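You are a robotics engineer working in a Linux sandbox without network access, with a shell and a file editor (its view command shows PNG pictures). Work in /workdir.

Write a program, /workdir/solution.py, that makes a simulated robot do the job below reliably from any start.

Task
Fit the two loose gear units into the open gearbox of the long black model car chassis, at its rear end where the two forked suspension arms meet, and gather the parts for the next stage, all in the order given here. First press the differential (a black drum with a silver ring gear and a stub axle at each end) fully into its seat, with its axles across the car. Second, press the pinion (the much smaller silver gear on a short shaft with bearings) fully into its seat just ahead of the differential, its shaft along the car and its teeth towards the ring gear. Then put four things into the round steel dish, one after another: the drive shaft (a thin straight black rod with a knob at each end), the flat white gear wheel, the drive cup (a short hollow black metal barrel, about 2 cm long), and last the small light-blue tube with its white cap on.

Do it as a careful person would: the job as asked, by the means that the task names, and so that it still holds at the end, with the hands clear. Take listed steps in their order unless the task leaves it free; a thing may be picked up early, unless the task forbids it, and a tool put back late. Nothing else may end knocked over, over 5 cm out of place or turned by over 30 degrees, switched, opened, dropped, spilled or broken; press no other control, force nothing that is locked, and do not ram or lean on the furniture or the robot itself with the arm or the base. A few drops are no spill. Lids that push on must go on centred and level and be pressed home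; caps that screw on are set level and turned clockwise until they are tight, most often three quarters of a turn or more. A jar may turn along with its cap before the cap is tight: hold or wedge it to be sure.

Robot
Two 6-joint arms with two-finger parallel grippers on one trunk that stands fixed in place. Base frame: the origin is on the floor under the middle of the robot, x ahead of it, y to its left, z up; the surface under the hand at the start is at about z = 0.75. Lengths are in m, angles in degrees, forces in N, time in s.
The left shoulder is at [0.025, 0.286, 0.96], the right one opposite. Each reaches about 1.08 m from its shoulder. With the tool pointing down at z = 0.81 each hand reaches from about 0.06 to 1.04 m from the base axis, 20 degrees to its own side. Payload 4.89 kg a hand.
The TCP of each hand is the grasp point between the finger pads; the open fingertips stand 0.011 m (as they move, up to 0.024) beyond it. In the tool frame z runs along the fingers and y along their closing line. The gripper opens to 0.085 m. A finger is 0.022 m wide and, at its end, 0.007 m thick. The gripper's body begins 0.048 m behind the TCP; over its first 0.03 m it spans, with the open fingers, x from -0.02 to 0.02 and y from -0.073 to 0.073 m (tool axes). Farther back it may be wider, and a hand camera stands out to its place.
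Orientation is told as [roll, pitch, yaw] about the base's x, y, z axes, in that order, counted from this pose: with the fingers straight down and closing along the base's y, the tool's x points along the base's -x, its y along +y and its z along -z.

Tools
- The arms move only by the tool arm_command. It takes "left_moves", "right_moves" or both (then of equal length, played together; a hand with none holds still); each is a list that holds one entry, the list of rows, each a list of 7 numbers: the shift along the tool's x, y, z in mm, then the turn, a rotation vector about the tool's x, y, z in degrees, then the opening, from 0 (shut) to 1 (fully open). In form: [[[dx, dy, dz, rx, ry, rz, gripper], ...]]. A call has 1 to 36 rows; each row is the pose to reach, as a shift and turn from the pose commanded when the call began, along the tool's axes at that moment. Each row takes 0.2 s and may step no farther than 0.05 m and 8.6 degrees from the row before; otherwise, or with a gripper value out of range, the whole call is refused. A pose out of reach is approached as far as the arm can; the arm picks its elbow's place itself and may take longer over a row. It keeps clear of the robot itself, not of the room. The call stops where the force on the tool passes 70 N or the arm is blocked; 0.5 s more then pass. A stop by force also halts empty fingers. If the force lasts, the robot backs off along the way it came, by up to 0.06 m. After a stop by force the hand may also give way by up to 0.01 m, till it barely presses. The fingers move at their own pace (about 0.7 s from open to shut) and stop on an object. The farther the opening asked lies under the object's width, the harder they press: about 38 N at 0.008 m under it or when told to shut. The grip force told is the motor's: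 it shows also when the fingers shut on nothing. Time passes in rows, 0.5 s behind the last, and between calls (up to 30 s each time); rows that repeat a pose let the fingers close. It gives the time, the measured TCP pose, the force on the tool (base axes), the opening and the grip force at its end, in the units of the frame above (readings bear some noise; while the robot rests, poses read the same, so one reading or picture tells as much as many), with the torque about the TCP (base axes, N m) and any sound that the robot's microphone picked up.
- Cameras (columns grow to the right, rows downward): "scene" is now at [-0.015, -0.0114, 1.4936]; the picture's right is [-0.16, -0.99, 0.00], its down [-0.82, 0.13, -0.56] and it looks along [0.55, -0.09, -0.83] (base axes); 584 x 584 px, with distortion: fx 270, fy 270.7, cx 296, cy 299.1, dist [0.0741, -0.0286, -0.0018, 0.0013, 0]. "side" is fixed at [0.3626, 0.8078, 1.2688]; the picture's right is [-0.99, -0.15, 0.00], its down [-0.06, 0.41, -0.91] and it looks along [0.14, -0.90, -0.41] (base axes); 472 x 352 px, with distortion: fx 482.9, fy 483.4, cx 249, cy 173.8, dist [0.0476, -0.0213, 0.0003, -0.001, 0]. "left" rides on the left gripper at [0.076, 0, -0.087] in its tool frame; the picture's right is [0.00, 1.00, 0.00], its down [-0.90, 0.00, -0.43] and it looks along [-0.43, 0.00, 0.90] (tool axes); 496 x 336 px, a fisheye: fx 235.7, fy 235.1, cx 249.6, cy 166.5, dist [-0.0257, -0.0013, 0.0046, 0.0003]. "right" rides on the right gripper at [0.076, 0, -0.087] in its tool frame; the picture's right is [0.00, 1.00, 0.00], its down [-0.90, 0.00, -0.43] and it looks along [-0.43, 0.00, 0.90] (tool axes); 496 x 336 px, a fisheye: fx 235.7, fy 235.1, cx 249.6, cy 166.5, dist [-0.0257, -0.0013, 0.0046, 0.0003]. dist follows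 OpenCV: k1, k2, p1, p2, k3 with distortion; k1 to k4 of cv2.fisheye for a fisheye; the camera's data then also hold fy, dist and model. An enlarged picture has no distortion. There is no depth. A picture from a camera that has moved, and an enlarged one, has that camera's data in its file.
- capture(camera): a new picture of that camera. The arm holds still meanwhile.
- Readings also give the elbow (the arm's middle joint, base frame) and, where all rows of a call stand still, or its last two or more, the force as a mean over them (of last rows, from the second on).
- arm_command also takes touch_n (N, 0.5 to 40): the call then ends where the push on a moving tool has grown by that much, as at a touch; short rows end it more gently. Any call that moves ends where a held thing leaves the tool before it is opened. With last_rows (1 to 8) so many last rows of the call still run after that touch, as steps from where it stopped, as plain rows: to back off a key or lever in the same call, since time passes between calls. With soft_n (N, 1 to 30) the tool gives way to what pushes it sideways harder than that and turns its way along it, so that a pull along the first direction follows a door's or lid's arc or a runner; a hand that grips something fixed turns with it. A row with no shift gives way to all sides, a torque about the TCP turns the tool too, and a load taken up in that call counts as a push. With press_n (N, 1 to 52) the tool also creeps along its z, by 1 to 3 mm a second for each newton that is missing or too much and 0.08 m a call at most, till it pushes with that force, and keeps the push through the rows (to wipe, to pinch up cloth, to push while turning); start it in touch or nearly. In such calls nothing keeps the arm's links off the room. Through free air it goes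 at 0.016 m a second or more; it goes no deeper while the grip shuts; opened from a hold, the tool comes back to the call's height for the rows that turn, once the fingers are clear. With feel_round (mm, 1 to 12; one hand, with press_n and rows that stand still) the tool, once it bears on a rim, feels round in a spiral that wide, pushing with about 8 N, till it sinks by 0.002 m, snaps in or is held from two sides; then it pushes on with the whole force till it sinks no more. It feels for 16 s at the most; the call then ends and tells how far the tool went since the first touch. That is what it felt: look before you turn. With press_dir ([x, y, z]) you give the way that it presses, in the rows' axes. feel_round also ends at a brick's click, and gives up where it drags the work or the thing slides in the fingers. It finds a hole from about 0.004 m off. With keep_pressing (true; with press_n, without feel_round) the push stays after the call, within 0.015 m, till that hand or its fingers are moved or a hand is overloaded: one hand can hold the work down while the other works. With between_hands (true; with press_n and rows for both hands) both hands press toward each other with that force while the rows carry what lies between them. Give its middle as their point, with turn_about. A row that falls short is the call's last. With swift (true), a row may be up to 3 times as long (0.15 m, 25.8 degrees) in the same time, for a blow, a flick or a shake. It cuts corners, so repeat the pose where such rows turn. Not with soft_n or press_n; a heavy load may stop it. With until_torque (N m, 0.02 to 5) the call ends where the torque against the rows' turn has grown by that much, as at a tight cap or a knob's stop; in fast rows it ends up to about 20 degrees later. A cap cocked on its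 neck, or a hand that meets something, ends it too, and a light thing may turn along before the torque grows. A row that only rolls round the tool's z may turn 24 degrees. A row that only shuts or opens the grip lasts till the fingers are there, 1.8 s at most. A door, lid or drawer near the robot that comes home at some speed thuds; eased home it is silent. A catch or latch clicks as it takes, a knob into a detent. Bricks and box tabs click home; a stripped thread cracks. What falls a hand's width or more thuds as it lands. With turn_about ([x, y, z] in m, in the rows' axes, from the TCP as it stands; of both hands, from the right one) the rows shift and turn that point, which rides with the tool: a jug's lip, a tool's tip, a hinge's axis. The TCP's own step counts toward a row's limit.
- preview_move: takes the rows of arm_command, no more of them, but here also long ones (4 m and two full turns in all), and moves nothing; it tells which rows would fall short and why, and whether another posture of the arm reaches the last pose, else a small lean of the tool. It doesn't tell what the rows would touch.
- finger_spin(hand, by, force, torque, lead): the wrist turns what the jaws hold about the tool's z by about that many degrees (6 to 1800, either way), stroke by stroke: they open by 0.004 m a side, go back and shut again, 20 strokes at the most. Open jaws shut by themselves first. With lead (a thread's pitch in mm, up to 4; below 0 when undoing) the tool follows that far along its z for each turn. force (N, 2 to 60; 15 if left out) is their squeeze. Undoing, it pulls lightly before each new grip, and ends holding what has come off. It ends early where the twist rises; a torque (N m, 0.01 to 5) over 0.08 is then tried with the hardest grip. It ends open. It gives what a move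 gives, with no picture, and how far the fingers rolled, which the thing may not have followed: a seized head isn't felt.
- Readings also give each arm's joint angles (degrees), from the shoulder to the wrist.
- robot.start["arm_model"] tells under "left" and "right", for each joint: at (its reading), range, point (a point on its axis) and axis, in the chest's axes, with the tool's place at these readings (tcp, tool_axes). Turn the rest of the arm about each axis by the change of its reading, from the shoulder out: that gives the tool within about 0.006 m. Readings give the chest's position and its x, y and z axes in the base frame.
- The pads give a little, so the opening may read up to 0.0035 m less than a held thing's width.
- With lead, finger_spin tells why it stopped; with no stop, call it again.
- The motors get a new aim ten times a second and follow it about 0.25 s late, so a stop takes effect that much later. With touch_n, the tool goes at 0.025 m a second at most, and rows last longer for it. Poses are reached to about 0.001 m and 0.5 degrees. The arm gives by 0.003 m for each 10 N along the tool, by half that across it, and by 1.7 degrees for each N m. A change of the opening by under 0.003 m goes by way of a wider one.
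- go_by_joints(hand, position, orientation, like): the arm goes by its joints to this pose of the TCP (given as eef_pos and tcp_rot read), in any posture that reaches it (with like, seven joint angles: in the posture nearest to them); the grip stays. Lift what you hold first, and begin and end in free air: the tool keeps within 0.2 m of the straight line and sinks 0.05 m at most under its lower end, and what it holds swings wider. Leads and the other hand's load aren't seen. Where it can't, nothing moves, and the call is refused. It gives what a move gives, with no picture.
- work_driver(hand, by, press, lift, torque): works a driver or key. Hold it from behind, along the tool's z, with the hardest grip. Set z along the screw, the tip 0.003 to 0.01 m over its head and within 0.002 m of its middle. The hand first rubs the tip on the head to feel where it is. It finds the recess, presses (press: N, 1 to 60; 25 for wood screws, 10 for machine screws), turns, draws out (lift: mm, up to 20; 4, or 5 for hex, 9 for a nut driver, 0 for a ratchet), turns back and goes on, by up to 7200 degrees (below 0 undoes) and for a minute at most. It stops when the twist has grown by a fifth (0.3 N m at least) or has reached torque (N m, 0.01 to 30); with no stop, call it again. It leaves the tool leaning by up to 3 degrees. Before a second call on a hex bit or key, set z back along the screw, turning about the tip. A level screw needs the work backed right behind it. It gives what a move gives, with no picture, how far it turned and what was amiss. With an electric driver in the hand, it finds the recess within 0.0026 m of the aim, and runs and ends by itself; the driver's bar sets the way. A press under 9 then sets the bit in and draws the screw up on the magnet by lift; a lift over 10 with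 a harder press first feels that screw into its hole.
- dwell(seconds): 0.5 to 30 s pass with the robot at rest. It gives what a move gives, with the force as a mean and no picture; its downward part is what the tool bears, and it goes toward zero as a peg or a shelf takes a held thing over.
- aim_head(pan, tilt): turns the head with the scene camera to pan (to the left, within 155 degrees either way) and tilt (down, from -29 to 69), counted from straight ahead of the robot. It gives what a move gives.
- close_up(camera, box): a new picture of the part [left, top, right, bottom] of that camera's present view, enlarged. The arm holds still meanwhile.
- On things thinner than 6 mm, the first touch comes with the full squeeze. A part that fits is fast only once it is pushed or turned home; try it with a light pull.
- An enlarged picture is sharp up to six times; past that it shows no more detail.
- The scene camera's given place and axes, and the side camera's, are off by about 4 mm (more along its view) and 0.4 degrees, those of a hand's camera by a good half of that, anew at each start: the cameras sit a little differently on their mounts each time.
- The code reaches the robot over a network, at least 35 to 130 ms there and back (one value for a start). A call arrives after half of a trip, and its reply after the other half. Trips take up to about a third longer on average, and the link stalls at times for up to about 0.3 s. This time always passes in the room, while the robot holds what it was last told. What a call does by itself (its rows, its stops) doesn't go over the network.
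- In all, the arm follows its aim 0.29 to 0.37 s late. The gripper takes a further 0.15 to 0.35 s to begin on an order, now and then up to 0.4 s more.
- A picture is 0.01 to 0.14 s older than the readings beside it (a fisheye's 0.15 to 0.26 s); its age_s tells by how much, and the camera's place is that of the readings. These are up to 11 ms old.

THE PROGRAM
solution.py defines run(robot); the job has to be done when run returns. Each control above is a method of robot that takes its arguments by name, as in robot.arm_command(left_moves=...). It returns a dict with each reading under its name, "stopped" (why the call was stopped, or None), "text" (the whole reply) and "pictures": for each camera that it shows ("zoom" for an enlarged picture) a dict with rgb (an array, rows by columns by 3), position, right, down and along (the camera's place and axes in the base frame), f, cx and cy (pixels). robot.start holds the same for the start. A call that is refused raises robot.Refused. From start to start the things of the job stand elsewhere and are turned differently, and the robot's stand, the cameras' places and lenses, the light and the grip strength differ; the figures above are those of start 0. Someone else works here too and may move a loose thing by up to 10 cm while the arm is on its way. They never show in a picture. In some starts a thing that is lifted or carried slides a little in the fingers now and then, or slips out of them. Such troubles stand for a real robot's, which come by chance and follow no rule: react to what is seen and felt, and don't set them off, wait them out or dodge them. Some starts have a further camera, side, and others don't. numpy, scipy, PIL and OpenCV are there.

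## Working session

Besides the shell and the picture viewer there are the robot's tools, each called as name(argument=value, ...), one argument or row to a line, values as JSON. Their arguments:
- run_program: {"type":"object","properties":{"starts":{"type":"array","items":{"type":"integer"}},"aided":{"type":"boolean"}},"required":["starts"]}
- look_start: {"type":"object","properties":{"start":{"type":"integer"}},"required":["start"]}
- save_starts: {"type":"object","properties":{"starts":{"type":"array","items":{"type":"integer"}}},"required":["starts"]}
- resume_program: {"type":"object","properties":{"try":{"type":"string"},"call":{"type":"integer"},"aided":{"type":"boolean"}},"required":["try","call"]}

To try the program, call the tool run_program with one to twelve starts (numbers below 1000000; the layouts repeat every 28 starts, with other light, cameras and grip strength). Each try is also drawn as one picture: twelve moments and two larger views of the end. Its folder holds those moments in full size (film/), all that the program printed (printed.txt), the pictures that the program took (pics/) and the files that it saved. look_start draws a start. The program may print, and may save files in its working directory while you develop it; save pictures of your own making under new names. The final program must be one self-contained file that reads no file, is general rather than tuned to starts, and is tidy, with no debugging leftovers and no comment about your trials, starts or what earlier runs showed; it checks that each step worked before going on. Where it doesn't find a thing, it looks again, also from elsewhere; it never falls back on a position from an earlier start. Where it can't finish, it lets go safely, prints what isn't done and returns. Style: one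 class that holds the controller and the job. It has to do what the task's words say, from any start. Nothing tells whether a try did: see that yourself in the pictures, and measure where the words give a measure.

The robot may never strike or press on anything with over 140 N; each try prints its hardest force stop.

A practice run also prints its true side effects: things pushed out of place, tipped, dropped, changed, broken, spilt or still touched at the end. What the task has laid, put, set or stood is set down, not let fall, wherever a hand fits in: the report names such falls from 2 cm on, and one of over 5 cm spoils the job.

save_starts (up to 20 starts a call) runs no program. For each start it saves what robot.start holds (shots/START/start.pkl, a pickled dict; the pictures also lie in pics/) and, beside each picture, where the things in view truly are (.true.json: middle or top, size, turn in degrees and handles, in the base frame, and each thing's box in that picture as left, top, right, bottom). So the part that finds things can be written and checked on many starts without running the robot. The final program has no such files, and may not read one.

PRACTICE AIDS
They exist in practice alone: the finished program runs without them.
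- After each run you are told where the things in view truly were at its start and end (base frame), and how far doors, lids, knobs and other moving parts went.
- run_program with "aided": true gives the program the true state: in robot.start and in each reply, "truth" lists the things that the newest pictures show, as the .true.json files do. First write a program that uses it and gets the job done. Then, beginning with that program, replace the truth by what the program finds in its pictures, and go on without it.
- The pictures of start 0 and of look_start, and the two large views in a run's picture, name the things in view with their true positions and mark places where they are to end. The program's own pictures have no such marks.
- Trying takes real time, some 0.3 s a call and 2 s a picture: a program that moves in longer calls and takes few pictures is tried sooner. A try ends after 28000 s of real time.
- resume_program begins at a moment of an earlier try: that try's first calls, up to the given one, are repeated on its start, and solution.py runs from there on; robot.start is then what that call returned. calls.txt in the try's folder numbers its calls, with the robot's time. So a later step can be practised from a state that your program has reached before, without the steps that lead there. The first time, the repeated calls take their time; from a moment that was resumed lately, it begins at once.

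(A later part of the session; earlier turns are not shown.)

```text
truly, parts that move: crown gear turns from 0 (shut) to 360 (open) degrees: -0 at the start, -6.1 to -0 on the way, -6.1 at the end; parts scale tare button slides from 0 (shut) to 2 (open) mm: -0 at the start, -0 to -0 on the way, -0 at the end; shock absorber rod slides from 0 (shut) to 11 (open) mm: -0 at the start, -0 to -0 on the way, -0 at the end; tester switch slides from 0 (shut) to 10 (open) mm: 0 at the start, 0 to 0 on the way, 0 at the end; tester knob turns from 0 (shut) to 135 (open) degrees: 45 at the start, 45 to 45 on the way, 45 at the end; left suspension arm turns from 0 (shut) to 22 (open) degrees: -0 at the start, -0 to -0 on the way, -0 at the end; right suspension arm turns from 0 (shut) to 22 (open) degrees: -0 at the start, -0 to -0 on the way, -0 at the end; pinion shaft turns from 0 (shut) to 360 (open) degrees: -0 at the start, -0 to -0 on the way, 0 at the end

start 299: the program ran to its end; ended at 420 s after 214 calls; force stops 0; side effects: none; picture: runs/063_start299/film.png
truly, at the start (base frame, m): model car chassis middle [0.843, -0.221, 0.766], turned -179.0 degrees; drive shaft middle [0.42, -0.284, 0.753], turned 145.0 degrees; steel parts dish middle [0.44, -0.059, 0.76], turned 14.0 degrees; spur gear middle [0.341, -0.293, 0.752], turned -40.0 degrees; drive cup middle [0.754, 0.082, 0.756], turned 47.0 degrees; thread lock tube middle [0.679, 0.188, 0.756], turned 39.0 degrees; model rear wing middle [0.69, -0.45, 0.781], turned -6.0 degrees; wheel nut middle [0.515, -0.515, 0.78], turned -70.0 degrees; gearbox cover middle [0.688, -0.232, 0.761], turned 176.0 degrees; hub carrier middle [0.518, -0.514, 0.766], turned -70.0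 degrees; white cap middle [0.66, 0.211, 0.758], turned 39.0 degrees; wheel nut middle [0.515, -0.56, 0.78], turned -120.0 degrees; 2 mm black hex key middle [0.65, 0.025, 0.751], turned -102.0 degrees; pinion shaft middle [0.55, 0.001, 0.756], turned to -0.0 degrees (shut 0.0, open 360.0); pinion in its bearings middle [0.55, 0.0, 0.756], turned 180.0 degrees; small screwdriver middle [0.585, 0.264, 0.758], turned 7.0 degrees
truly, at the end (base frame, m): model car chassis middle [0.843, -0.221, 0.766], turned -179.0 degrees; drive shaft middle [0.44, -0.068, 0.758], turned 180.0 degrees; steel parts dish middle [0.44, -0.06, 0.76], turned 14.0 degrees; spur gear middle [0.44, -0.036, 0.756], turned 42.0 degrees; drive cup middle [0.44, -0.086, 0.76], turned 0.0 degrees; thread lock tube middle [0.438, -0.057, 0.76], turned -89.0 degrees; wheel nut middle [0.515, -0.56, 0.78], turned -120.0 degrees; wheel nut middle [0.515, -0.515, 0.78], turned -70.0 degrees; hub carrier middle [0.517, -0.562, 0.766], turned -120.0 degrees; parts scale tare button middle [0.529, 0.495, 0.769], slid to -0.0 (shut 0.0, open 0.002); hub carrier middle [0.518, -0.514, 0.766], turned -70.0 degrees; model shock absorber middle [0.516, -0.615, 0.757], turned -90.0 degrees; shock absorber rod middle [0.542, -0.615, 0.757], slid to -0.0 (shut 0.0, open 0.011); model shock absorber middle [0.516, -0.65, 0.757], turned -90.0 degrees; tester switch middle [0.59, -0.59, 0.78], slid to 0.0 (shut 0.0, open 0.01); instruction sheet middle [0.335, 0.65, 0.75], its own corners [[0.223, 0.713, 0.75], [0.238, 0.565, 0.75], [0.447, 0.587, 0.75], [0.432, 0.734, 0.75]], 100% lying open
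truly, parts that move: pinion shaft turns from 0 (shut) to 360 (open) degrees: -0 at the start, -0 to 0.1 on the way, 0 at the end; parts scale tare button slides from 0 (shut) to 2 (open) mm: -0 at the start, -0 to -0 on the way, -0 at the end; tester switch slides from 0 (shut) to 10 (open) mm: 0 at the start, 0 to 0 on the way, 0 at the end; shock absorber rod slides from 0 (shut) to 11 (open) mm: -0 at the start, -0 to -0 on the way, -0 at the end; left suspension arm turns from 0 (shut) to 22 (open) degrees: -0 at the start, -0 to -0 on the way, -0 at the end; right suspension arm turns from 0 (shut) to 22 (open) degrees: -0 at the start, -0 to -0 on the way, -0 at the end; crown gear turns from 0 (shut) to 360 (open) degrees: -0 at the start, -0 to 3.2 on the way, 0.8 at the end; grub screw turns from 0 (shut) to 400 (open) degrees: -0 at the start, -0 to -0 on the way, 0 at the end

start 301: the program ran to its end; ended at 430 s after 210 calls; force stops 0; side effects: none; picture: runs/063_start301/film.png
truly, at the start (base frame, m): model car chassis middle [0.893, -0.221, 0.766], turned -179.0 degrees; drive shaft middle [0.494, -0.151, 0.753], turned -4.0 degrees; steel parts dish middle [0.49, -0.038, 0.76], turned -106.0 degrees; spur gear middle [0.398, -0.238, 0.752], turned 108.0 degrees; drive cup middle [0.804, 0.082, 0.756], turned 47.0 degrees; thread lock tube middle [0.729, 0.188, 0.756], turned 39.0 degrees; small screwdriver middle [0.635, 0.264, 0.758], turned 7.0 degrees; pinion shaft middle [0.6, 0.001, 0.756], turned to -0.0 degrees (shut 0.0, open 360.0); 3 mm silver hex key middle [0.612, 0.309, 0.751], turned -10.0 degrees; steel washer middle [0.494, -0.012, 0.755], turned -66.0 degrees; steel washer middle [0.513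, -0.022, 0.755], turned -106.0 degrees; crown gear middle [0.617, -0.1, 0.765], turned to -0.0 degrees (shut 0.0, open 360.0); differential middle [0.614, -0.1, 0.764], turned 180.0 degrees; art brush middle [0.665, 0.38, 0.755], turned 2.0 degrees; art brush middle [0.65, 0.408, 0.755], turned -1.0 degrees; wheel nut middle [0.565, -0.515, 0.78], turned -70.0 degrees
truly, at the end (base frame, m): model car chassis middle [0.893, -0.221, 0.766], turned -179.0 degrees; drive shaft middle [0.488, -0.045, 0.757], turned 0.0 degrees; steel parts dish middle [0.49, -0.038, 0.76], turned -106.0 degrees; spur gear middle [0.488, -0.012, 0.758], turned -172.0 degrees; drive cup middle [0.489, -0.062, 0.76], turned 0.0 degrees; thread lock tube middle [0.487, -0.035, 0.76], turned -90.0 degrees; instruction sheet middle [0.385, 0.65, 0.75], its own corners [[0.273, 0.713, 0.75], [0.288, 0.565, 0.75], [0.497, 0.587, 0.75], [0.482, 0.734, 0.75]], 100% lying open; wheel nut middle [0.565, -0.515, 0.78], turned -70.0 degrees; parts scale tare button middle [0.579, 0.495, 0.769], slid to -0.0 (shut 0.0, open 0.002); hub carrier middle [0.567, -0.562, 0.766], turned -120.0 degrees; hub carrier middle [0.568, -0.514, 0.766], turned -70.0 degrees; model shock absorber middle [0.566, -0.615, 0.757], turned -90.0 degrees; model shock absorber middle [0.566, -0.65, 0.757], turned -90.0 degrees; shock absorber rod middle [0.592, -0.615, 0.757], slid to -0.0 (shut 0.0, open 0.011); tester switch middle [0.64, -0.59, 0.78], slid to 0.0 (shut 0.0, open 0.01); tester knob middle [0.67, -0.595, 0.782], turned to 45.0 degrees (shut 0.0, open 135.0)
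truly, parts that move: pinion shaft turns from 0 (shut) to 360 (open) degrees: -0 at the start, -0 to -0 on the way, -0 at the end; crown gear turns from 0 (shut) to 360 (open) degrees: -0 at the start, -0 to 1.3 on the way, 1.2 at the end; parts scale tare button slides from 0 (shut) to 2 (open) mm: -0 at the start, -0 to -0 on the way, -0 at the end; shock absorber rod slides from 0 (shut) to 11 (open) mm: -0 at the start, -0 to -0 on the way, -0 at the end; tester switch slides from 0 (shut) to 10 (open) mm: 0 at the start, 0 to 0 on the way, 0 at the end; left suspension arm turns from 0 (shut) to 22 (open) degrees: -0 at the start, -0 to -0 on the way, -0 at the end; right suspension arm turns from 0 (shut) to 22 (open) degrees: -0 at the start, -0 to -0 on the way, -0 at the end; grub screw turns from 0 (shut) to 400 (open) degrees: -0 at the start, -0 to -0 on the way, 0 at the end

start 302: the program ran to its end; ended at 556 s after 262 calls; force stops 0; side effects: none; picture: runs/063_start302/film.png
truly, at the start (base frame, m): model car chassis middle [0.943, -0.171, 0.766], turned -179.0 degrees; drive shaft middle [0.47, -0.136, 0.753], turned -34.0 degrees; steel parts dish middle [0.525, -0.004, 0.76], turned -160.0 degrees; spur gear middle [0.45, -0.262, 0.752], turned 117.0 degrees; drive cup middle [0.854, 0.132, 0.756], turned 47.0 degrees; thread lock tube middle [0.779, 0.238, 0.756], turned 39.0 degrees; wheel nut middle [0.615, -0.465, 0.78], turned -70.0 degrees; hub carrier middle [0.618, -0.464, 0.766], turned -70.0 degrees; wheel nut middle [0.615, -0.51, 0.78], turned -120.0 degrees; small screwdriver middle [0.685, 0.314, 0.758], turned 7.0 degrees; model rear wing middle [0.79, -0.4, 0.781], turned -6.0 degrees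; hub carrier middle [0.617, -0.512, 0.766], turned -120.0 degrees; pinion shaft middle [0.65, 0.051, 0.756], turned to -0.0 degrees (shut 0.0, open 360.0); pinion in its bearings middle [0.65, 0.05, 0.756], turned 180.0 degrees; tester switch middle [0.69, -0.54, 0.78], slid to 0.0 (shut 0.0, open 0.01); 3 mm silver hex key middle [0.662, 0.359, 0.751], turned -10.0 degrees
truly, at the end (base frame, m): model car chassis middle [0.944, -0.171, 0.766], turned -178.0 degrees; drive shaft middle [0.524, -0.013, 0.758], turned 0.0 degrees; steel parts dish middle [0.525, -0.004, 0.76], turned -160.0 degrees; spur gear middle [0.525, 0.02, 0.756], turned -154.0 degrees; drive cup middle [0.525, -0.03, 0.76], turned 0.0 degrees; thread lock tube middle [0.524, -0.001, 0.76], turned -94.0 degrees; instruction sheet middle [0.435, 0.7, 0.75], its own corners [[0.323, 0.763, 0.75], [0.338, 0.615, 0.75], [0.547, 0.637, 0.75], [0.532, 0.784, 0.75]], 100% lying open; wheel nut middle [0.615, -0.51, 0.78], turned -120.0 degrees; wheel nut middle [0.615, -0.465, 0.78], turned -70.0 degrees; parts scale tare button middle [0.629, 0.545, 0.769], slid to -0.0 (shut 0.0, open 0.002); model shock absorber middle [0.616, -0.565, 0.757], turned -90.0 degrees; hub carrier middle [0.617, -0.512, 0.766], turned -120.0 degrees; model shock absorber middle [0.616, -0.6, 0.757], turned -90.0 degrees; hub carrier middle [0.618, -0.464, 0.766], turned -70.0 degrees; shock absorber rod middle [0.642, -0.565, 0.757], slid to -0.0 (shut 0.0, open 0.011); shock absorber rod middle [0.642, -0.6, 0.757], slid to -0.0 (shut 0.0, open 0.011)
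truly, parts that move: pinion shaft turns from 0 (shut) to 360 (open) degrees: -0 at the start, -314.5 to -0 on the way, -314.5 at the end; tester switch slides from 0 (shut) to 10 (open) mm: 0 at the start, 0 to 0 on the way, 0 at the end; tester knob turns from 0 (shut) to 135 (open) degrees: 45 at the start, 45 to 45 on the way, 45 at the end; parts scale tare button slides from 0 (shut) to 2 (open) mm: -0 at the start, -0 to -0 on the way, -0 at the end; shock absorber rod slides from 0 (shut) to 11 (open) mm: -0 at the start, -0 to -0 on the way, -0 at the end; right suspension arm turns from 0 (shut) to 22 (open) degrees: -0 at the start, -0 to -0 on the way, -0 at the end; left suspension arm turns from 0 (shut) to 22 (open) degrees: -0 at the start, -0 to -0 on the way, -0 at the end; crown gear turns from 0 (shut) to 360 (open) degrees: -0 at the start, -6.1 to -0 on the way, -6.1 at the end
Trying again: the pinion hasn't snapped in

start 304: the program ran to its end; ended at 432 s after 246 calls; force stops 0; side effects: none; picture: runs/063_start304/film.png
truly, at the start (base frame, m): model car chassis middle [0.893, -0.271, 0.766], turned -179.0 degrees; drive shaft middle [0.474, -0.322, 0.753], turned 52.0 degrees; steel parts dish middle [0.452, -0.028, 0.76], turned -168.0 degrees; spur gear middle [0.382, -0.224, 0.752], turned 25.0 degrees; drive cup middle [0.804, 0.032, 0.756], turned 47.0 degrees; thread lock tube middle [0.729, 0.138, 0.756], turned 39.0 degrees; small screwdriver middle [0.635, 0.214, 0.758], turned 7.0 degrees; steel washer middle [0.477, -0.02, 0.755], turned -128.0 degrees; pinion shaft middle [0.6, -0.049, 0.756], turned to -0.0 degrees (shut 0.0, open 360.0); wheel nut middle [0.565, -0.565, 0.78], turned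 -70.0 degrees; pinion in its bearings middle [0.6, -0.05, 0.756], turned -180.0 degrees; steel washer middle [0.477, -0.041, 0.755], turned -168.0 degrees; model rear wing middle [0.74, -0.5, 0.781], turned -6.0 degrees; white cap middle [0.71, 0.161, 0.758], turned 39.0 degrees; 3 mm silver hex key middle [0.612, 0.259, 0.751], turned -10.0 degrees; hub carrier middle [0.568, -0.564, 0.766], turned -70.0 degrees
truly, at the end (base frame, m): model car chassis middle [0.893, -0.271, 0.766], turned -179.0 degrees; drive shaft middle [0.451, -0.037, 0.758], turned 0.0 degrees; steel parts dish middle [0.452, -0.028, 0.76], turned -168.0 degrees; spur gear middle [0.452, -0.005, 0.756], turned 104.0 degrees; drive cup middle [0.451, -0.056, 0.76], turned 0.0 degrees; thread lock tube middle [0.45, -0.027, 0.76], turned -93.0 degrees; instruction sheet middle [0.385, 0.6, 0.75], its own corners [[0.273, 0.663, 0.75], [0.288, 0.515, 0.75], [0.497, 0.537, 0.75], [0.482, 0.685, 0.75]], 100% lying open; wheel nut middle [0.565, -0.565, 0.78], turned -70.0 degrees; wheel nut middle [0.565, -0.61, 0.78], turned -120.0 degrees; hub carrier middle [0.568, -0.564, 0.766], turned -70.0 degrees; hub carrier middle [0.567, -0.611, 0.766], turned -120.0 degrees; parts scale tare button middle [0.579, 0.445, 0.769], slid to -0.0 (shut 0.0, open 0.002); model shock absorber middle [0.567, -0.665, 0.757], turned -90.0 degrees; shock absorber rod middle [0.592, -0.665, 0.757], slid to -0.0 (shut 0.0, open 0.011); model shock absorber middle [0.567, -0.7, 0.757], turned -90.0 degrees; tester switch middle [0.64, -0.64, 0.78], slid to 0.0 (shut 0.0, open 0.01)
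truly, parts that move: pinion shaft turns from 0 (shut) to 360 (open) degrees: -0 at the start, -0 to -0 on the way, -0 at the end; parts scale tare button slides from 0 (shut) to 2 (open) mm: -0 at the start, -0 to -0 on the way, -0 at the end; tester switch slides from 0 (shut) to 10 (open) mm: 0 at the start, 0 to 0 on the way, 0 at the end; shock absorber rod slides from 0 (shut) to 11 (open) mm: -0 at the start, -0 to -0 on the way, -0 at the end; right suspension arm turns from 0 (shut) to 22 (open) degrees: -0 at the start, -0 to -0 on the way, -0 at the end; left suspension arm turns from 0 (shut) to 22 (open) degrees: -0 at the start, -0 to -0 on the way, -0 at the end; crown gear turns from 0 (shut) to 360 (open) degrees: -0 at the start, -0 to 1.8 on the way, 1.8 at the end; grub screw turns from 0 (shut) to 400 (open) degrees: -0 at the start, -0 to -0 on the way, 0 at the end
Trying again: the gearbox is not in sight
Trying again: the gearbox is not in sight
Trying again: the gearbox is not in sight
Trying again: the gearbox is not in sight

start 307: the program ran to its end; ended at 425 s after 232 calls; force stops 0; side effects: none; picture: runs/063_start307/film.png
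truly, at the start (base frame, m): model car chassis middle [0.843, -0.221, 0.766], turned -179.0 degrees; drive shaft middle [0.468, -0.317, 0.753], turned 52.0 degrees; steel parts dish middle [0.443, -0.025, 0.76], turned -76.0 degrees; spur gear middle [0.302, -0.241, 0.752], turned -154.0 degrees; drive cup middle [0.754, 0.082, 0.756], turned 47.0 degrees; thread lock tube middle [0.679, 0.188, 0.756], turned 39.0 degrees; model rear wing middle [0.69, -0.45, 0.781], turned -6.0 degrees; gearbox cover middle [0.688, -0.232, 0.761], turned 176.0 degrees; hub carrier middle [0.518, -0.514, 0.766], turned -70.0 degrees; nine volt battery middle [0.669, -0.579, 0.778], turned -90.0 degrees; tester knob middle [0.62, -0.595, 0.782], turned to 45.0 degrees (shut 0.0, open 135.0); tester switch middle [0.59, -0.59, 0.78], slid to 0.0 (shut 0.0, open 0.01); small screwdriver middle [0.585, 0.264, 0.758], turned 7.0 degrees; servo tester middle [0.631, -0.595, 0.763], turned -90.0 degrees; hub carrier middle [0.517, -0.562, 0.766], turned -120.0 degrees; white cap middle [0.66, 0.211, 0.758], turned 39.0 degrees
truly, at the end (base frame, m): model car chassis middle [0.843, -0.221, 0.766], turned -179.0 degrees; drive shaft middle [0.445, -0.035, 0.757], turned 0.0 degrees; steel parts dish middle [0.443, -0.025, 0.76], turned -76.0 degrees; spur gear middle [0.441, 0.001, 0.758], turned -76.0 degrees; drive cup middle [0.44, -0.05, 0.76], turned 0.0 degrees; thread lock tube middle [0.442, -0.021, 0.76], turned -92.0 degrees; hub carrier middle [0.517, -0.562, 0.766], turned -120.0 degrees; hub carrier middle [0.518, -0.514, 0.766], turned -70.0 degrees; parts scale tare button middle [0.529, 0.495, 0.769], slid to -0.0 (shut 0.0, open 0.002); model shock absorber middle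 [0.516, -0.615, 0.757], turned -90.0 degrees; shock absorber rod middle [0.542, -0.615, 0.757], slid to -0.0 (shut 0.0, open 0.011); model shock absorber middle [0.516, -0.65, 0.757], turned -90.0 degrees; instruction sheet middle [0.335, 0.65, 0.75], its own corners [[0.223, 0.713, 0.75], [0.238, 0.565, 0.75], [0.447, 0.587, 0.75], [0.432, 0.734, 0.75]], 100% lying open; tester switch middle [0.59, -0.59, 0.78], slid to 0.0 (shut 0.0, open 0.01); shock absorber rod middle [0.542, -0.65, 0.757], slid to -0.0 (shut 0.0, open 0.011); tester knob middle [0.62, -0.595, 0.782], turned to 45.0 degrees (shut 0.0, open 135.0)
truly, parts that move: tester knob turns from 0 (shut) to 135 (open) degrees: 45 at the start, 45 to 45 on the way, 45 at the end; tester switch slides from 0 (shut) to 10 (open) mm: 0 at the start, 0 to 0 on the way, 0 at the end; parts scale tare button slides from 0 (shut) to 2 (open) mm: -0 at the start, -0 to -0 on the way, -0 at the end; shock absorber rod slides from 0 (shut) to 11 (open) mm: -0 at the start, -0 to -0 on the way, -0 at the end; right suspension arm turns from 0 (shut) to 22 (open) degrees: -0 at the start, -0 to -0 on the way, -0 at the end; left suspension arm turns from 0 (shut) to 22 (open) degrees: -0 at the start, -0 to -0 on the way, -0 at the end; crown gear turns from 0 (shut) to 360 (open) degrees: -0 at the start, -1.6 to 0.1 on the way, -1.6 at the end; pinion shaft turns from 0 (shut) to 360 (open) degrees: -0 at the start, -0 to 0.2 on the way, 0.2 at the end
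Trying again: the gearbox is not in sight
Trying again: the gearbox is not in sight
```

```bash
cd /workdir && md5sum solution.py final_063.py && wc -l solution.py && ls runs | tail -20 && cat runs/063_start304/printed.txt && cat runs/063_start307/printed.txt && ls runs/063_start304 runs/063_start304/pics | head -120
```

```text
f09b1cab82b20134eb6712b2f51d5661  solution.py
f09b1cab82b20134eb6712b2f51d5661  final_063.py
944 solution.py
060_start209
061_start209
062_start106
062_start200
062_start202
062_start205
062_start209
062_start82
063_start280
063_start281
063_start282
063_start283
063_start294
063_start295
063_start297
063_start299
063_start301
063_start302
063_start304
063_start307
Trying again: the gearbox is not in sight
Trying again: the gearbox is not in sight
Trying again: the gearbox is not in sight
Trying again: the gearbox is not in sight
Trying again: the gearbox is not in sight
Trying again: the gearbox is not in sight
runs/063_start304:
calls.txt
film
film.png
pics
printed.txt
solution.py

runs/063_start304/pics:
000_left.json
000_left.png
000_right.json
000_right.png
000_scene.json
000_scene.png
000_side.json
000_side.png
003_zoom.json
003_zoom.png
008_zoom.json
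008_zoom.png
014_zoom.json
014_zoom.png
015_zoom.json
015_zoom.png
016_zoom.json
016_zoom.png
017_zoom.json
017_zoom.png
018_zoom.json
018_zoom.png
019_zoom.json
019_zoom.png
020_zoom.json
020_zoom.png
025_zoom.json
025_zoom.png
026_zoom.json
026_zoom.png
027_zoom.json
027_zoom.png
028_zoom.json
028_zoom.png
029_zoom.json
029_zoom.png
030_zoom.json
030_zoom.png
031_zoom.json
031_zoom.png
036_zoom.json
036_zoom.png
037_zoom.json
037_zoom.png
038_zoom.json
038_zoom.png
039_zoom.json
039_zoom.png
040_zoom.json
040_zoom.png
041_zoom.json
041_zoom.png
042_zoom.json
042_zoom.png
047_zoom.json
047_zoom.png
048_zoom.json
048_zoom.png
049_zoom.json
049_zoom.png
050_zoom.json
050_zoom.png
051_zoom.json
051_zoom.png
052_zoom.json
052_zoom.png
053_zoom.json
053_zoom.png
058_zoom.json
058_zoom.png
059_zoom.json
059_zoom.png
060_zoom.json
060_zoom.png
061_zoom.json
061_zoom.png
062_zoom.json
062_zoom.png
063_zoom.json
063_zoom.png
064_zoom.json
064_zoom.png
068_zoom.json
068_zoom.png
070_zoom.json
070_zoom.png
074_zoom.json
074_zoom.png
077_zoom.json
077_zoom.png
091_zoom.json
091_zoom.png
093_zoom.json
093_zoom.png
096_zoom.json
096_zoom.png
116_zoom.json
116_zoom.png
118_zoom.json
118_zoom.png
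122_zoom.json
122_zoom.png
125_zoom.json
125_zoom.png
137_zoom.json
137_zoom.png
139_zoom.json
139_zoom.png
143_zoom.json
143_zoom.png
165_zoom.json
```

```bash
cd /workdir && sed -n 1,520p solution.py
```

```text
"""Seat the differential and the pinion in the gearbox, then gather four parts in the dish."""
from collections import namedtuple
from itertools import chain

import cv2
import numpy as np
from scipy import ndimage
from scipy.spatial.transform import Rotation

MM = 0.001
UP = np.array([0.0, 0.0, 1.0])


# ---------------------------------------------------------------- poses (4 x 4 matrices)

def shift(x=0.0, y=0.0, z=0.0):
    pose = np.eye(4)
    pose[:3, 3] = x, y, z
    return pose


def turn(x=0.0, y=0.0, z=0.0):
    """The turn by a rotation vector in degrees."""
    pose = np.eye(4)
    pose[:3, :3] = Rotation.from_rotvec([x, y, z], degrees=True).as_matrix()
    return pose


def rotation_vector(pose):
    return Rotation.from_matrix(pose[:3, :3]).as_rotvec(degrees=True)


def place(pose):
    return pose[:3, 3].copy()


def heading(pose):
    return np.degrees(np.arctan2(pose[1, 0], pose[0, 0]))


def slope(pose):
    return np.degrees(np.arcsin(np.clip(pose[2, 0], -1, 1)))


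def carried(pose, points):
    return np.asarray(points) @ pose[:3, :3].T + pose[:3, 3]


def wrap(angle):
    return (angle + 180.0) % 360.0 - 180.0


def length(vector):
    return np.linalg.norm(vector, axis=-1)


inverse = np.linalg.inv


# ---------------------------------------------------------------- the things, as convex pieces (mm)

BACKDROP, DARK, LIGHT, HIDDEN = range(4)

# pieces: (corners, tone); rest: the origin's height as the thing lies; slope: the rise of its x axis;
# period: the turn after which it looks the same; grain: the finest detail that counts; contrast: the
# relative step of a clear edge; backdrop: the tone around it; flat: the pieces are drawn in their order.
Shape = namedtuple("Shape", "pieces rest slope period grain contrast backdrop flat blue spacing face proof",
                   defaults=(0.0, 0.0, 360, 0.1 * MM, 0.5, LIGHT, False, False, 4.0, None, 0.8))
CIRCLE = np.exp(2j * np.pi * np.arange(40) / 40)


def ring(x, radius, height=None):
    return np.stack([np.full(40, x), radius * CIRCLE.real, (height or radius) * CIRCLE.imag], axis=1) * MM


def cone(x0, radius0, x1, radius1, tone):
    return np.vstack([ring(x0, radius0), ring(x1, radius1)]), tone


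def ball(x, radius):
    return np.vstack([ring(x + radius * c.real, radius * c.imag) for c in CIRCLE[2:20:2]]), DARK


def disc(x, y, z, radius, tone):
    return np.stack([x + radius * CIRCLE.real, y + radius * CIRCLE.imag, np.full(40, z)], axis=1) * MM, tone


def block(xs, ys, zs):
    return np.array([[x, y, z] for x in xs for y in ys for z in zs]) * MM


def mirrored(tone, *corners):
    return np.array([[side * x, y, z] for x, y, z in corners for side in (-1, 1)]) * MM, tone


# Long things have their axis along x: towards the ring gear, the teeth, the cap. The chassis has its
# origin in the middle of the differential's seat, x towards the ring gear's side and y to the rear.
SHAPES = {
    "differential": Shape([cone(-30.9, 4.8, -17.9, 4.8, DARK), cone(-17.9, 6, -14.1, 6, LIGHT),
                           cone(-14.1, 4.1, -10.7, 5, DARK), cone(-10.7, 5, -8.3, 10.9, DARK),
                           cone(-8.3, 10.9, -6.6, 11.9, DARK), cone(-6.6, 11.9, 7, 11.9, DARK),
                           cone(7, 16.8, 11.2, 16.8, LIGHT), cone(11.2, 6, 17.9, 6, LIGHT),
                           cone(17.9, 4.8, 30.9, 4.8, DARK)], rest=13.9 * MM, slope=17.3, proof=0.65),
    "pinion": Shape([cone(-15.1, 2.85, -4.3, 2.85, DARK), cone(-4.3, 5.75, -0.35, 5.75, LIGHT),
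                     cone(-0.35, 5.7, 0.35, 5.7, DARK), cone(0.35, 5.75, 4.3, 5.75, LIGHT),
                     cone(6.9, 5.8, 11.6, 3.3, LIGHT)], rest=5.5 * MM, proof=0.7),
    "drive shaft": Shape([cone(-27, 1.65, 27, 1.65, DARK), ball(-29, 2.9), ball(29, 2.9)],
                         rest=2.9 * MM, period=180, grain=0.3 * MM),
    "white gear": Shape([disc(0, 0, 0, 11.8, LIGHT), disc(0, 0, 0, 2.7, DARK)], rest=5 * MM, period=1,
                        grain=MM, contrast=0.08, backdrop=DARK, flat=True, face=disc(0, 0, 0, 7, LIGHT)[0]),
    "drive cup": Shape([cone(-9, 6.1, 9, 6.1, DARK)], rest=6 * MM, period=180, grain=0.4 * MM),
    "tube": Shape([(np.vstack([ring(-35, 11.5, 3), ring(16.5, 7)]), DARK), cone(16.5, 7, 19.5, 4, DARK)],
                  rest=6 * MM, slope=4.0, grain=1.4 * MM, contrast=0.25, blue=True),
    "dish": Shape([disc(0, 0, 0, 51.3, LIGHT)], rest=21 * MM, period=1, grain=0.6 * MM, contrast=0.3,
                  proof=0.75),
    "chassis": Shape([mirrored(DARK, (92, -36, 2), (92, -265, 2), (70, -294, 2), (33, -305, 2), (82, -240, 25),
                               (82, -150, 25)),
                      mirrored(DARK, (33, -305, 2), (23, -431, 2), (15, -431, 30), (28, -295, 25)),
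                      mirrored(DARK, (60, -36, 2), (60, 58, 12)),
                      (block((-24, 13), (-210, -151), (2,)), LIGHT)], grain=2 * MM, flat=True),
}
GEARBOX = Shape([disc(x, y, 0, 1.5, DARK) for x, y in ((-21.5, -23), (21.5, -23), (-25.5, 21), (25.5, 21))],
                rest=31.7 * MM, spacing=2.0)      # known by the screw holes in its four posts


def fingertip(width):
    """How far the fingertips stand beyond the TCP at an opening."""
    return np.sqrt(0.057 ** 2 - (width / 2 - 0.0055) ** 2) - 0.0329


def pads(width):
    """The fingers' two rubber pads, in the tool frame."""
    face = [(11 * x, 1.2 - 3 * x * x) for x in np.linspace(-1, 1, 11)] + [(11, -36.5), (-11, -36.5)]
    corners = np.array([[x, y, z] for x, z in face for y in (0.15, 1.7)]) * MM + [0, width / 2, fingertip(width)]
    return Shape([(corners * [1, side, 1], DARK) for side in (-1, 1)], contrast=0.2, spacing=2.0)


def fingers(width):
    """Boxes round the fingers and their links, in the tool frame."""
    boxes = (block((-11, 11), (0, 7), (-38, -1)), block((-8, 8), (0, 15), (-38, -7)),
             block((-15, 15), (2, 45), (-70, -35)))
    return [(box + [0, width / 2, fingertip(width)]) * [1, side, 1] for box in boxes for side in (-1, 1)]


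# ---------------------------------------------------------------- finding shapes in pictures

# An undistorted picture, its camera's pose and matrix, and the convex bodies that hide parts of it.
View = namedtuple("View", "rgb pose lens screens", defaults=((),))


def project(view, points):
    rays = carried(inverse(view.pose), points) @ view.lens.T
    return rays[..., :2] / np.maximum(rays[..., 2:], 10 * MM)


def pixels_per_metre(view, point):
    return view.lens[0, 0] / carried(inverse(view.pose), point)[2]


def extent(shape):
    return max(length(corners).max() for corners, _ in shape.pieces)


def lying(shape, x, y, floor, yaw):
    return shift(x, y, floor + shape.rest) @ turn(z=yaw) @ turn(y=-shape.slope)


def shade(shape, view, blur):
    """The smoothed picture in the measure in which the shape's dark parts stand out."""
    rgb = view.rgb.astype(np.float32) + 8.0
    image = rgb.mean(axis=2)
    if shape.blue:
        tint = np.log(rgb[..., 2] / rgb[..., 0])
        image = np.interp(tint - np.median(tint), [0.1, 0.4, 0.9, 1.2], [2, 1, 1, 2]).astype(np.float32)
    return cv2.GaussianBlur(image, (0, 0), max(blur, 0.6))


def outline(shape, pose, view):
    """Points on the shape's visible edges, their normals in the picture, and the sign of the
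    step in brightness along these (0 where it may go either way)."""
    pieces = [(carried(pose, corners), tone) for corners, tone in shape.pieces]
    if not shape.flat:
        pieces.sort(key=lambda piece: -length(piece[0].mean(axis=0) - place(view.pose)))
    spread = project(view, np.vstack([corners for corners, _ in pieces]))
    scale = 300.0 / np.ptp(spread, axis=0).max()
    origin = spread.min(axis=0) - 10.0 / scale
    canvas = np.full((320, 320), BACKDROP, np.uint8)
    samples = []
    for corners, tone in pieces + [(corners, HIDDEN) for corners in view.screens]:
        flat = (project(view, corners) - origin) * scale
        hull = cv2.convexHull(flat.astype(np.float32), returnPoints=False).ravel()
        cv2.fillConvexPoly(canvas, np.rint(flat[hull] * 16).astype(np.int32), tone, shift=4)
        if tone == HIDDEN:
            continue
        following = np.roll(hull, -1)
        sides = flat[following] - flat[hull]
        ends = np.cumsum(length(sides))
        along = np.arange(1.5, ends[-1], shape.spacing)
        side = np.searchsorted(ends, along)
        back = ((ends[side] - along) / length(sides)[side])[:, None]
        points = corners[following][side] * (1 - back) + corners[hull][side] * back
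        normals = sides[side][:, ::-1] * [1, -1] / length(sides)[side][:, None]
        samples.append((points, normals, np.full(len(side), tone)))
    points, normals, tones = (np.concatenate(column) for column in zip(*samples))
    flat = (project(view, points) - origin) * scale
    inside, outside, beyond = (canvas[tuple(np.rint(flat + step * normals).astype(int).T[::-1])]
                               for step in (-1.5, 2.0, 6.0))
    keep = (inside == tones) & (outside != tones) & (outside != HIDDEN) & (beyond != HIDDEN)
    outside = np.where(outside == BACKDROP, shape.backdrop, outside).astype(int)
    signs = np.sign(outside - tones) * (outside != BACKDROP)
    return points[keep], normals[keep], signs[keep]


def seek_edges(image, pixels, normals, signs, reach):
    """Offset (pixels) and relative steepness of the best edge on each normal."""
    offsets = np.arange(-np.ceil(reach) - 1, np.ceil(reach) + 1.1, 0.5)
    path = pixels[:, None] + offsets[None, :, None] * normals[:, None]
    profile = ndimage.map_coordinates(image, [path[..., 1], path[..., 0]], order=1, mode="nearest")
    slope = np.zeros_like(profile)
    slope[:, 1:-1] = profile[:, 2:] - profile[:, :-2]
    slope = np.where(signs[:, None] == 0, np.abs(slope), slope * signs[:, None])
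    peaks = (slope >= np.roll(slope, 1, axis=1)) & (slope >= np.roll(slope, -1, axis=1))
    merit = peaks * slope / profile * np.exp(-0.7 * (offsets / reach) ** 2)
    rows, best = np.arange(len(pixels)), np.argmax(merit[:, 2:-2], axis=1) + 2
    before, top, after = (slope[rows, best + step] for step in (-1, 0, 1))
    between = np.clip((after - before) / np.maximum(4 * top - 2 * before - 2 * after, 1e-9), -0.5, 0.5)
    return offsets[best] + 0.5 * between, np.maximum(top, 0) * peaks[rows, best] / profile[rows, best]


def fit(shape, guess, views, slack, reach=2.5 * MM):
    """Moves the shape onto the edges in the views. slack tells how far it may shift (mm) and turn
    (degrees) along the guess's level axes. Gives the pose and the share of its edges that are seen."""
    axes = turn(z=heading(guess))
    slack = np.array(slack, float) * [MM, MM, MM, 1, 1, 1]

    def moved(change):
        step = change * slack
        return (shift(*place(guess)) @ axes @ shift(*step[:3]) @ turn(*step[3:])
                @ axes.T @ shift(*-place(guess)) @ guess)

    scales = [pixels_per_metre(view, place(guess)) for view in views]
    blurs = [max(shape.grain * scale, 0.7) for scale in scales]
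    images = [shade(shape, view, blur) for view, blur in zip(views, blurs)]
    change, seen = np.zeros(6), []
    for narrowing in (1, 1, 0.7, 0.5, 0.35, 0.25, 0.2, 0.2):
        pose = moved(change)
        nudges = [moved(change + 1e-3 * unit) @ inverse(pose) for unit in np.eye(6)]
        terms, seen = [], []
        for view, image, scale, blur in zip(views, images, scales, blurs):
            points, normals, signs = outline(shape, pose, view)
            if len(points) < 10:
                return guess, 0.0
            pixels = project(view, points)
            tolerance = max(1.3 * blur, 0.4 * MM * scale)
            window = max(reach * narrowing * scale, 2 * tolerance)
            offsets, steepness = seek_edges(image, pixels, normals, signs, window)
            worth = np.where(signs == 0, 0.3, 1.0)
            sure = np.minimum(steepness * 2.5 * np.hypot(blur, 1.0) / (worth * shape.contrast), 1.0)
            slopes = np.stack([((project(view, carried(nudge, points)) - pixels) * normals).sum(axis=1)
                               for nudge in nudges], axis=1) / 1e-3
            unit = window / 6
            terms.append((slopes / unit, offsets / unit, 30 * sure ** 2 * worth / worth.sum()))
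            seen.append(np.average(sure * (np.abs(offsets) < tolerance), weights=worth))
        slopes, offsets, weights = (np.concatenate(column) for column in zip(*terms))
        step = np.zeros(6)
        for leniency in (6, 4, 3, 2, 2):
            trust = weights / (1 + ((offsets - slopes @ step) / leniency) ** 2) ** 2
            step = np.linalg.solve((slopes.T * trust) @ slopes + np.eye(6), (slopes.T * trust) @ offsets - change)
        change += step
    return moved(change), float(np.mean(seen))


def candidates(shape, view, poses, radius, free, count):
    """Slides each of the poses, which share one place, up to radius over the level plane; gives
    the best few matches of the shape's edge directions with the picture's."""
    centre, eye = place(poses[0]), place(view.pose)
    step = max(extent(shape) * shape.spacing / 160, 1.0 / pixels_per_metre(view, centre))
    margin = int(1.5 * extent(shape) / step) + 2
    half = int(radius / step) + margin
    focal = (eye[2] - centre[2]) / step
    lens = np.array([[focal, 0, half - (centre[0] - eye[0]) / step],
                     [0, focal, half + (centre[1] - eye[1]) / step], [0, 0, 1]])
    above = View(None, shift(*eye) @ turn(x=180), lens, view.screens)
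    warp = lens @ above.pose[:3, :3].T @ view.pose[:3, :3] @ inverse(view.lens)
    image = np.log(shade(shape, view, 0.5 * step * pixels_per_metre(view, centre)))
    image = cv2.warpPerspective(image, warp, (2 * half + 1, 2 * half + 1), borderValue=np.nan)
    down, right = np.nan_to_num(np.gradient(cv2.GaussianBlur(image, (0, 0), 1.1)))
    angle, size = np.arctan2(down, right), np.hypot(down, right)
    weight = size / (size + shape.contrast / 5)
    askew = angle - np.linspace(0, 2 * np.pi, 16, endpoint=False, dtype=np.float32)[:, None, None]
    agreement = weight * np.cos(askew), 0.5 * weight * np.cos(2 * askew)
    span = 2 * (half - margin) + 1
    scores = np.zeros((len(poses), span, span), np.float32)
    for score, pose in zip(scores, poses):
        edges = outline(shape, pose, above)
        points, normals, signs = (column[::len(column) // 100 + 1] for column in edges)
        cells = np.clip(np.rint(project(above, points)).astype(int) - half + margin, 0, 2 * margin)
        ways = np.rint(np.arctan2(normals[:, 1], normals[:, 0]) * 8 / np.pi + 8 * (signs < 0)).astype(int) % 16
        for (column, row), way, sign in zip(cells, ways, signs):
            score += agreement[int(sign == 0)][way, row:row + span, column:column + span]
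        score /= max(np.where(signs == 0, 0.5, 1.0).sum(), 1)
    best, which = np.max(scores, axis=0), np.argmax(scores, axis=0)
    if free:
        dark = image < np.nanpercentile(image, 75) - 1.0
        best *= 1 - ndimage.uniform_filter(0.7 * dark, 2 * margin)[margin:-margin, margin:-margin]
    rows, columns = np.nonzero((best == ndimage.maximum_filter(best, 7)) & (best > 0.15))
    peaks = sorted(zip(best[rows, columns], rows, columns), reverse=True)[:count]
    return [shift((column + margin - half) * step, (half - margin - row) * step) @ poses[which[row, column]]
            for _, row, column in peaks]


def plainness(shape, pose, view):
    """From 0 to 1: how far the shape stands free on a light ground, and its face, if any, is even."""
    scale = pixels_per_metre(view, place(pose))
    image = cv2.GaussianBlur(view.rgb[..., 0].astype(np.float32), (0, 0), 0.7 * MM * scale) + 8.0

    def brightness(pixels):
        return ndimage.map_coordinates(image, pixels.T[::-1], order=1, mode="nearest")

    whole = shape._replace(pieces=[(np.vstack([corners for corners, _ in shape.pieces]), DARK)])
    points, normals, _ = outline(whole, pose, view)
    light = brightness(project(view, points) + 5 * MM * scale * normals) > 0.35 * np.percentile(image, 75)
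    share = light.sum() / len(outline(whole, pose, view._replace(screens=()))[0])
    if shape.face is not None:
        face = np.log(brightness(project(view, carried(pose, shape.face))))
        share *= np.exp(-(np.std(face - np.roll(face, 3)) / 0.12) ** 2)
    return share


def search(shape, view, centre, floor, radius, yaws=None, free=True):
    """Poses of the shape lying on a floor near centre, each with a score, the best first.
    A thing that should lie free scores less amid dark clutter or half hidden."""
    if yaws is None:
        yaws = np.arange(0, shape.period, 6 if extent(shape) > 0.02 else 12)
    poses = [lying(shape, centre[0], centre[1], floor, yaw) for yaw in yaws]
    slack = (20, 20, 0.3, 0, 0, 10 * (shape.period > 1))
    found = []
    for guess in poses[:1] + candidates(shape, view, poses, radius, free, 6):
        pose, seen = fit(shape, guess, [view], slack, max(2 * MM, extent(shape) / 15))
        found.append((pose, seen * (0.5 + 0.5 * plainness(shape, pose, view) if free else 1.0)))
    return sorted(found, key=lambda entry: -entry[1])


def search_tumbled(shape, views, centre, radius):
    """Like search, for a thing that may lie at any slope, on any ground and a little higher or lower."""
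    shape, found = shape._replace(backdrop=BACKDROP), [(shift(*centre), 0.0)]
    for height in (-0.013, 0, 0.013):
        poses = [shift(*centre + height * UP) @ turn(z=yaw) @ turn(y=tip)
                 for yaw in np.arange(0, shape.period, 15) for tip in (0, 20, -20, 45, -45, 80, -80)]
        for view in views:
            found += [fit(shape, guess, views, (20, 20, 5, 0, 15, 15), 4 * MM)
                      for guess in candidates(shape, view, poses, radius, False, 3)]
    return sorted(found, key=lambda entry: -entry[1])


def distinct(found, least):
    """The best few poses with at least that score, each at a place of its own."""
    poses = []
    for pose, score in sorted(found, key=lambda entry: -entry[1]):
        if score >= least and all(length(place(pose) - place(other)) > 0.02 for other in poses):
            poses.append(pose)
    return poses[:3]


# ---------------------------------------------------------------- the robot

DOWN = turn(y=180)                                          # the tool with its fingers straight down
MOUNT = shift(0.0757, 0, -0.087) @ turn(y=-25.5) @ turn(z=90)   # a hand's camera in the tool frame
SIDE = {"left": 1, "right": -1}
OPEN = 0.085
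TRIES = 10

# A way to hold a thing: the place on its axis, its width there, how far the fingertips' middle lies
# below and beside that place, the open fingers' play, the opening asked for to grip, and the fingers'
# turn away from the axis.
Hold = namedtuple("Hold", "at width below beside play squeeze twist")


def hold_at(at, width, below, beside=0, play=9, squeeze=0, twist=0):
    return Hold(*np.multiply((at, width, below, beside, play, squeeze), MM), twist)


STUBS = {"differential": hold_at(-26, 10, 3, -5, 5), "pinion": hold_at(-11, 5.7, 3, -6.5, 6)}
HOLDS = {       # the first for a thing that lies free on the table, the others for awkward places
    "differential": [hold_at(-7, 24, 3), hold_at(0, 24, 4, -6), STUBS["differential"], hold_at(26, 10, 2, 5, 5),
                     hold_at(9, 33.6, 4, 8)],
    "pinion": [hold_at(-6, 11.5, 3), hold_at(0, 11.5, 3), STUBS["pinion"], hold_at(0, 11.5, 3, 9),
               hold_at(0, 11.5, 3, -9), hold_at(-2, 27, 3, twist=90)],
    "drive shaft": [hold_at(0, 3.3, 2.2), hold_at(0, 3.3, 2.2), hold_at(13, 3.3, 2.2), hold_at(-13, 3.3, 2.2)],
    "white gear": [hold_at(0, 25.5, 4.2, twist=twist) for twist in (0, 90, 45, -45, 0)],
    "drive cup": [hold_at(0, 12, 4.5), hold_at(0, 12, 4), hold_at(0, 18, 4, twist=90)],
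    "tube": [hold_at(7, 17, 2.8, squeeze=10), hold_at(7, 17, 2.8, squeeze=10), hold_at(-15, 21, 2, squeeze=14)],
}
SEATS = {"differential": shift(-0.6 * MM), "pinion": shift(-0.8 * MM, -26 * MM) @ turn(z=90)}
DISH_SPOTS = {"drive shaft": shift(y=-9 * MM), "white gear": shift(y=22 * MM) @ turn(z=90),
              "drive cup": shift(y=-23 * MM) @ turn(z=90), "tube": shift(y=3.5 * MM)}
DISH_FLOOR = 4 * MM

Posture = namedtuple("Posture", "bearing bend radius")


def posture(hand, tool):
    """The bearing of the arm's plane, the bend of its elbow (degrees) and the wrist's level
    distance from the shoulder at a pose of the tool."""
    wrist = place(tool) - 0.242 * tool[:3, 2] - [0.06, 0.42 * SIDE[hand], 0.96]
    bearing = np.arctan2(wrist[1], wrist[0]) + SIDE[hand] * np.arcsin(min(0.134 / length(wrist[:2]), 1.0))
    plane = np.array([[np.cos(bearing), np.sin(bearing), 0.0], UP])
    ahead, up = plane @ tool[:3, 2]
    span = length(plane @ wrist - 0.1 * np.array([-up, ahead]) / np.hypot(ahead, up))
    bend = np.arccos(np.clip((span ** 2 - 0.425 ** 2 - 0.392 ** 2) / (2 * 0.425 * 0.392), -1, 1))
    return Posture(np.degrees(bearing), np.degrees(bend), length(wrist[:2]))


def attitude(hand, tool):
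    """The tool's place, lean and yaw, the yaw counted so that the wrist stays short of its stops."""
    axis = np.cross(-UP, tool[:3, 2])
    lean = axis / max(length(axis), 1e-9) * np.degrees(np.arctan2(length(axis), -tool[2, 2]))
    bearing = posture(hand, tool).bearing
    yaw = bearing + np.clip(wrap(heading(turn(*-lean) @ tool @ DOWN) - bearing), -173, 173)
    return np.array([*place(tool), *lean, yaw])


class GearboxJob:
    """The controller and the job. A step that goes wrong raises RuntimeError and is tried anew."""

    def __init__(self, robot):
        self.robot = robot
        self.readings = robot.start
        self.hand = "right"
        self.opening = {hand: OPEN for hand in SIDE}
        self.mount = {}
        self.table = 0.75
        self.gearbox = None         # the pose of the differential's seat
        self.snapped = False
        self.tiles = {}             # the head camera's enlarged views of the table
        self.where = {}             # the pose in which each thing was last seen
        self.home = {}              # the pose in which it lay before it was first taken
        self.held = None            # the name of the thing in the hand
        self.hold = None
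        self.grip = None            # its pose in the tool frame

    # ------------------------------------------------------------ moving

    def tool(self):
        pose = shift(*self.readings[self.hand + "_eef_pos"])
        pose[:3, :3] = Rotation.from_euler("xyz", self.readings[self.hand + "_tcp_rot"], degrees=True).as_matrix()
        return pose @ DOWN

    def width(self):
        return self.readings[self.hand + "_width"]

    def take_readings(self, reply):
        self.readings = reply
        self.snapped |= any(line.startswith("heard") and "snap" in line for line in reply["text"].splitlines())

    def send(self, steps, **options):
        rows = [[*map(float, step), self.opening[self.hand] / OPEN] for step in steps]
        self.take_readings(self.robot.arm_command(**{self.hand + "_moves": [rows]}, **options))

    def move(self, goal, stride=0.03, touch=None):
        """Goes straight to the goal, by stride a row. Tells whether a touch of that force ended it."""
        while True:
            here = self.tool()
            start, end = attitude(self.hand, here), attitude(self.hand, goal)
            swing = length(end[3:6] - start[3:6]) + abs(end[6] - start[6])
            count = int(max(length(end[:3] - start[:3]) / stride, swing / 6)) + 1
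            steps = []
            for row in range(1, min(count + 2, 36) + 1):
                on = start + (end - start) * min(row / count, 1.0)
                step = inverse(here) @ shift(*on[:3]) @ turn(*on[3:6]) @ turn(z=on[6]) @ DOWN
                steps.append([*place(step) / MM, *rotation_vector(step)])
            self.send(steps, **({"touch_n": touch} if touch else {}))
            stopped = self.readings["stopped"]
            if stopped and touch and "as much as was asked" in stopped:
                return True
            if stopped:
                raise RuntimeError(stopped)
            if "out of reach" in self.readings["text"] and length(place(self.tool()) - place(goal)) > 3 * MM:
                raise RuntimeError("a pose is out of the %s hand's reach" % self.hand)
            if count <= 36:
                return False

    def settle(self, goal, stride=0.03, within=(0.6, 0.6, 0.8)):
        """Goes to the goal and corrects till the fingertips are that near (mm, along the tool's axes)."""
        for _ in range(8):
            self.move(goal, stride)
            miss = inverse(goal) @ self.tool()
            at_tips = np.abs(carried(miss, 0.02 * UP) - 0.02 * UP)
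            if np.all(at_tips < np.multiply(within, MM)) and length(rotation_vector(miss)) < 0.6:
                return

    def set_jaws(self, width):
        self.opening[self.hand] = width
        self.send(np.zeros((3, 6)))

    # ------------------------------------------------------------ looking

    def close_up(self, camera, point, radius):
        """An enlarged picture of a ball round a point that is given in the camera's axes."""
        whole = self.robot.start["pictures"][camera]
        across = np.cross(point, [0, 1, 0])
        upright = np.cross(point, across)
        rim = point + radius * (np.outer(CIRCLE.real, across / length(across))
                                + np.outer(CIRCLE.imag, upright / length(upright)))
        angles = np.arctan2(length(rim[:, :2]), rim[:, 2])
        spread = angles if whole.get("model") == "fisheye" else np.tan(angles)
        pixels = whole["f"] * rim[:, :2] * (spread / length(rim[:, :2]))[:, None] + [whole["cx"], whole["cy"]]
        size = np.array(whole["rgb"].shape[1::-1])
        half = np.clip(np.ptp(pixels, axis=0).max(), size[0] / 6, size[1]) / 2
        middle = np.clip((pixels.min(axis=0) + pixels.max(axis=0)) / 2, half, size - half)
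        box = [float(value) for value in (*(middle - half), *(middle + half))]
        picture = self.robot.close_up(camera=camera, box=box)["pictures"]["zoom"]
        pose = shift(*picture["position"])
        pose[:3, :3] = np.transpose([picture["right"], picture["down"], picture["along"]])
        lens = [[picture["f"], 0, picture["cx"] - 0.5], [0, picture["f"], picture["cy"] - 0.5], [0, 0, 1]]
        return View(picture["rgb"], pose, np.array(lens))

    def look(self, point, radius):
        """The hand camera's view of a ball round a point, once the arm is at rest."""
        self.take_readings(self.robot.dwell(seconds=0.5))
```

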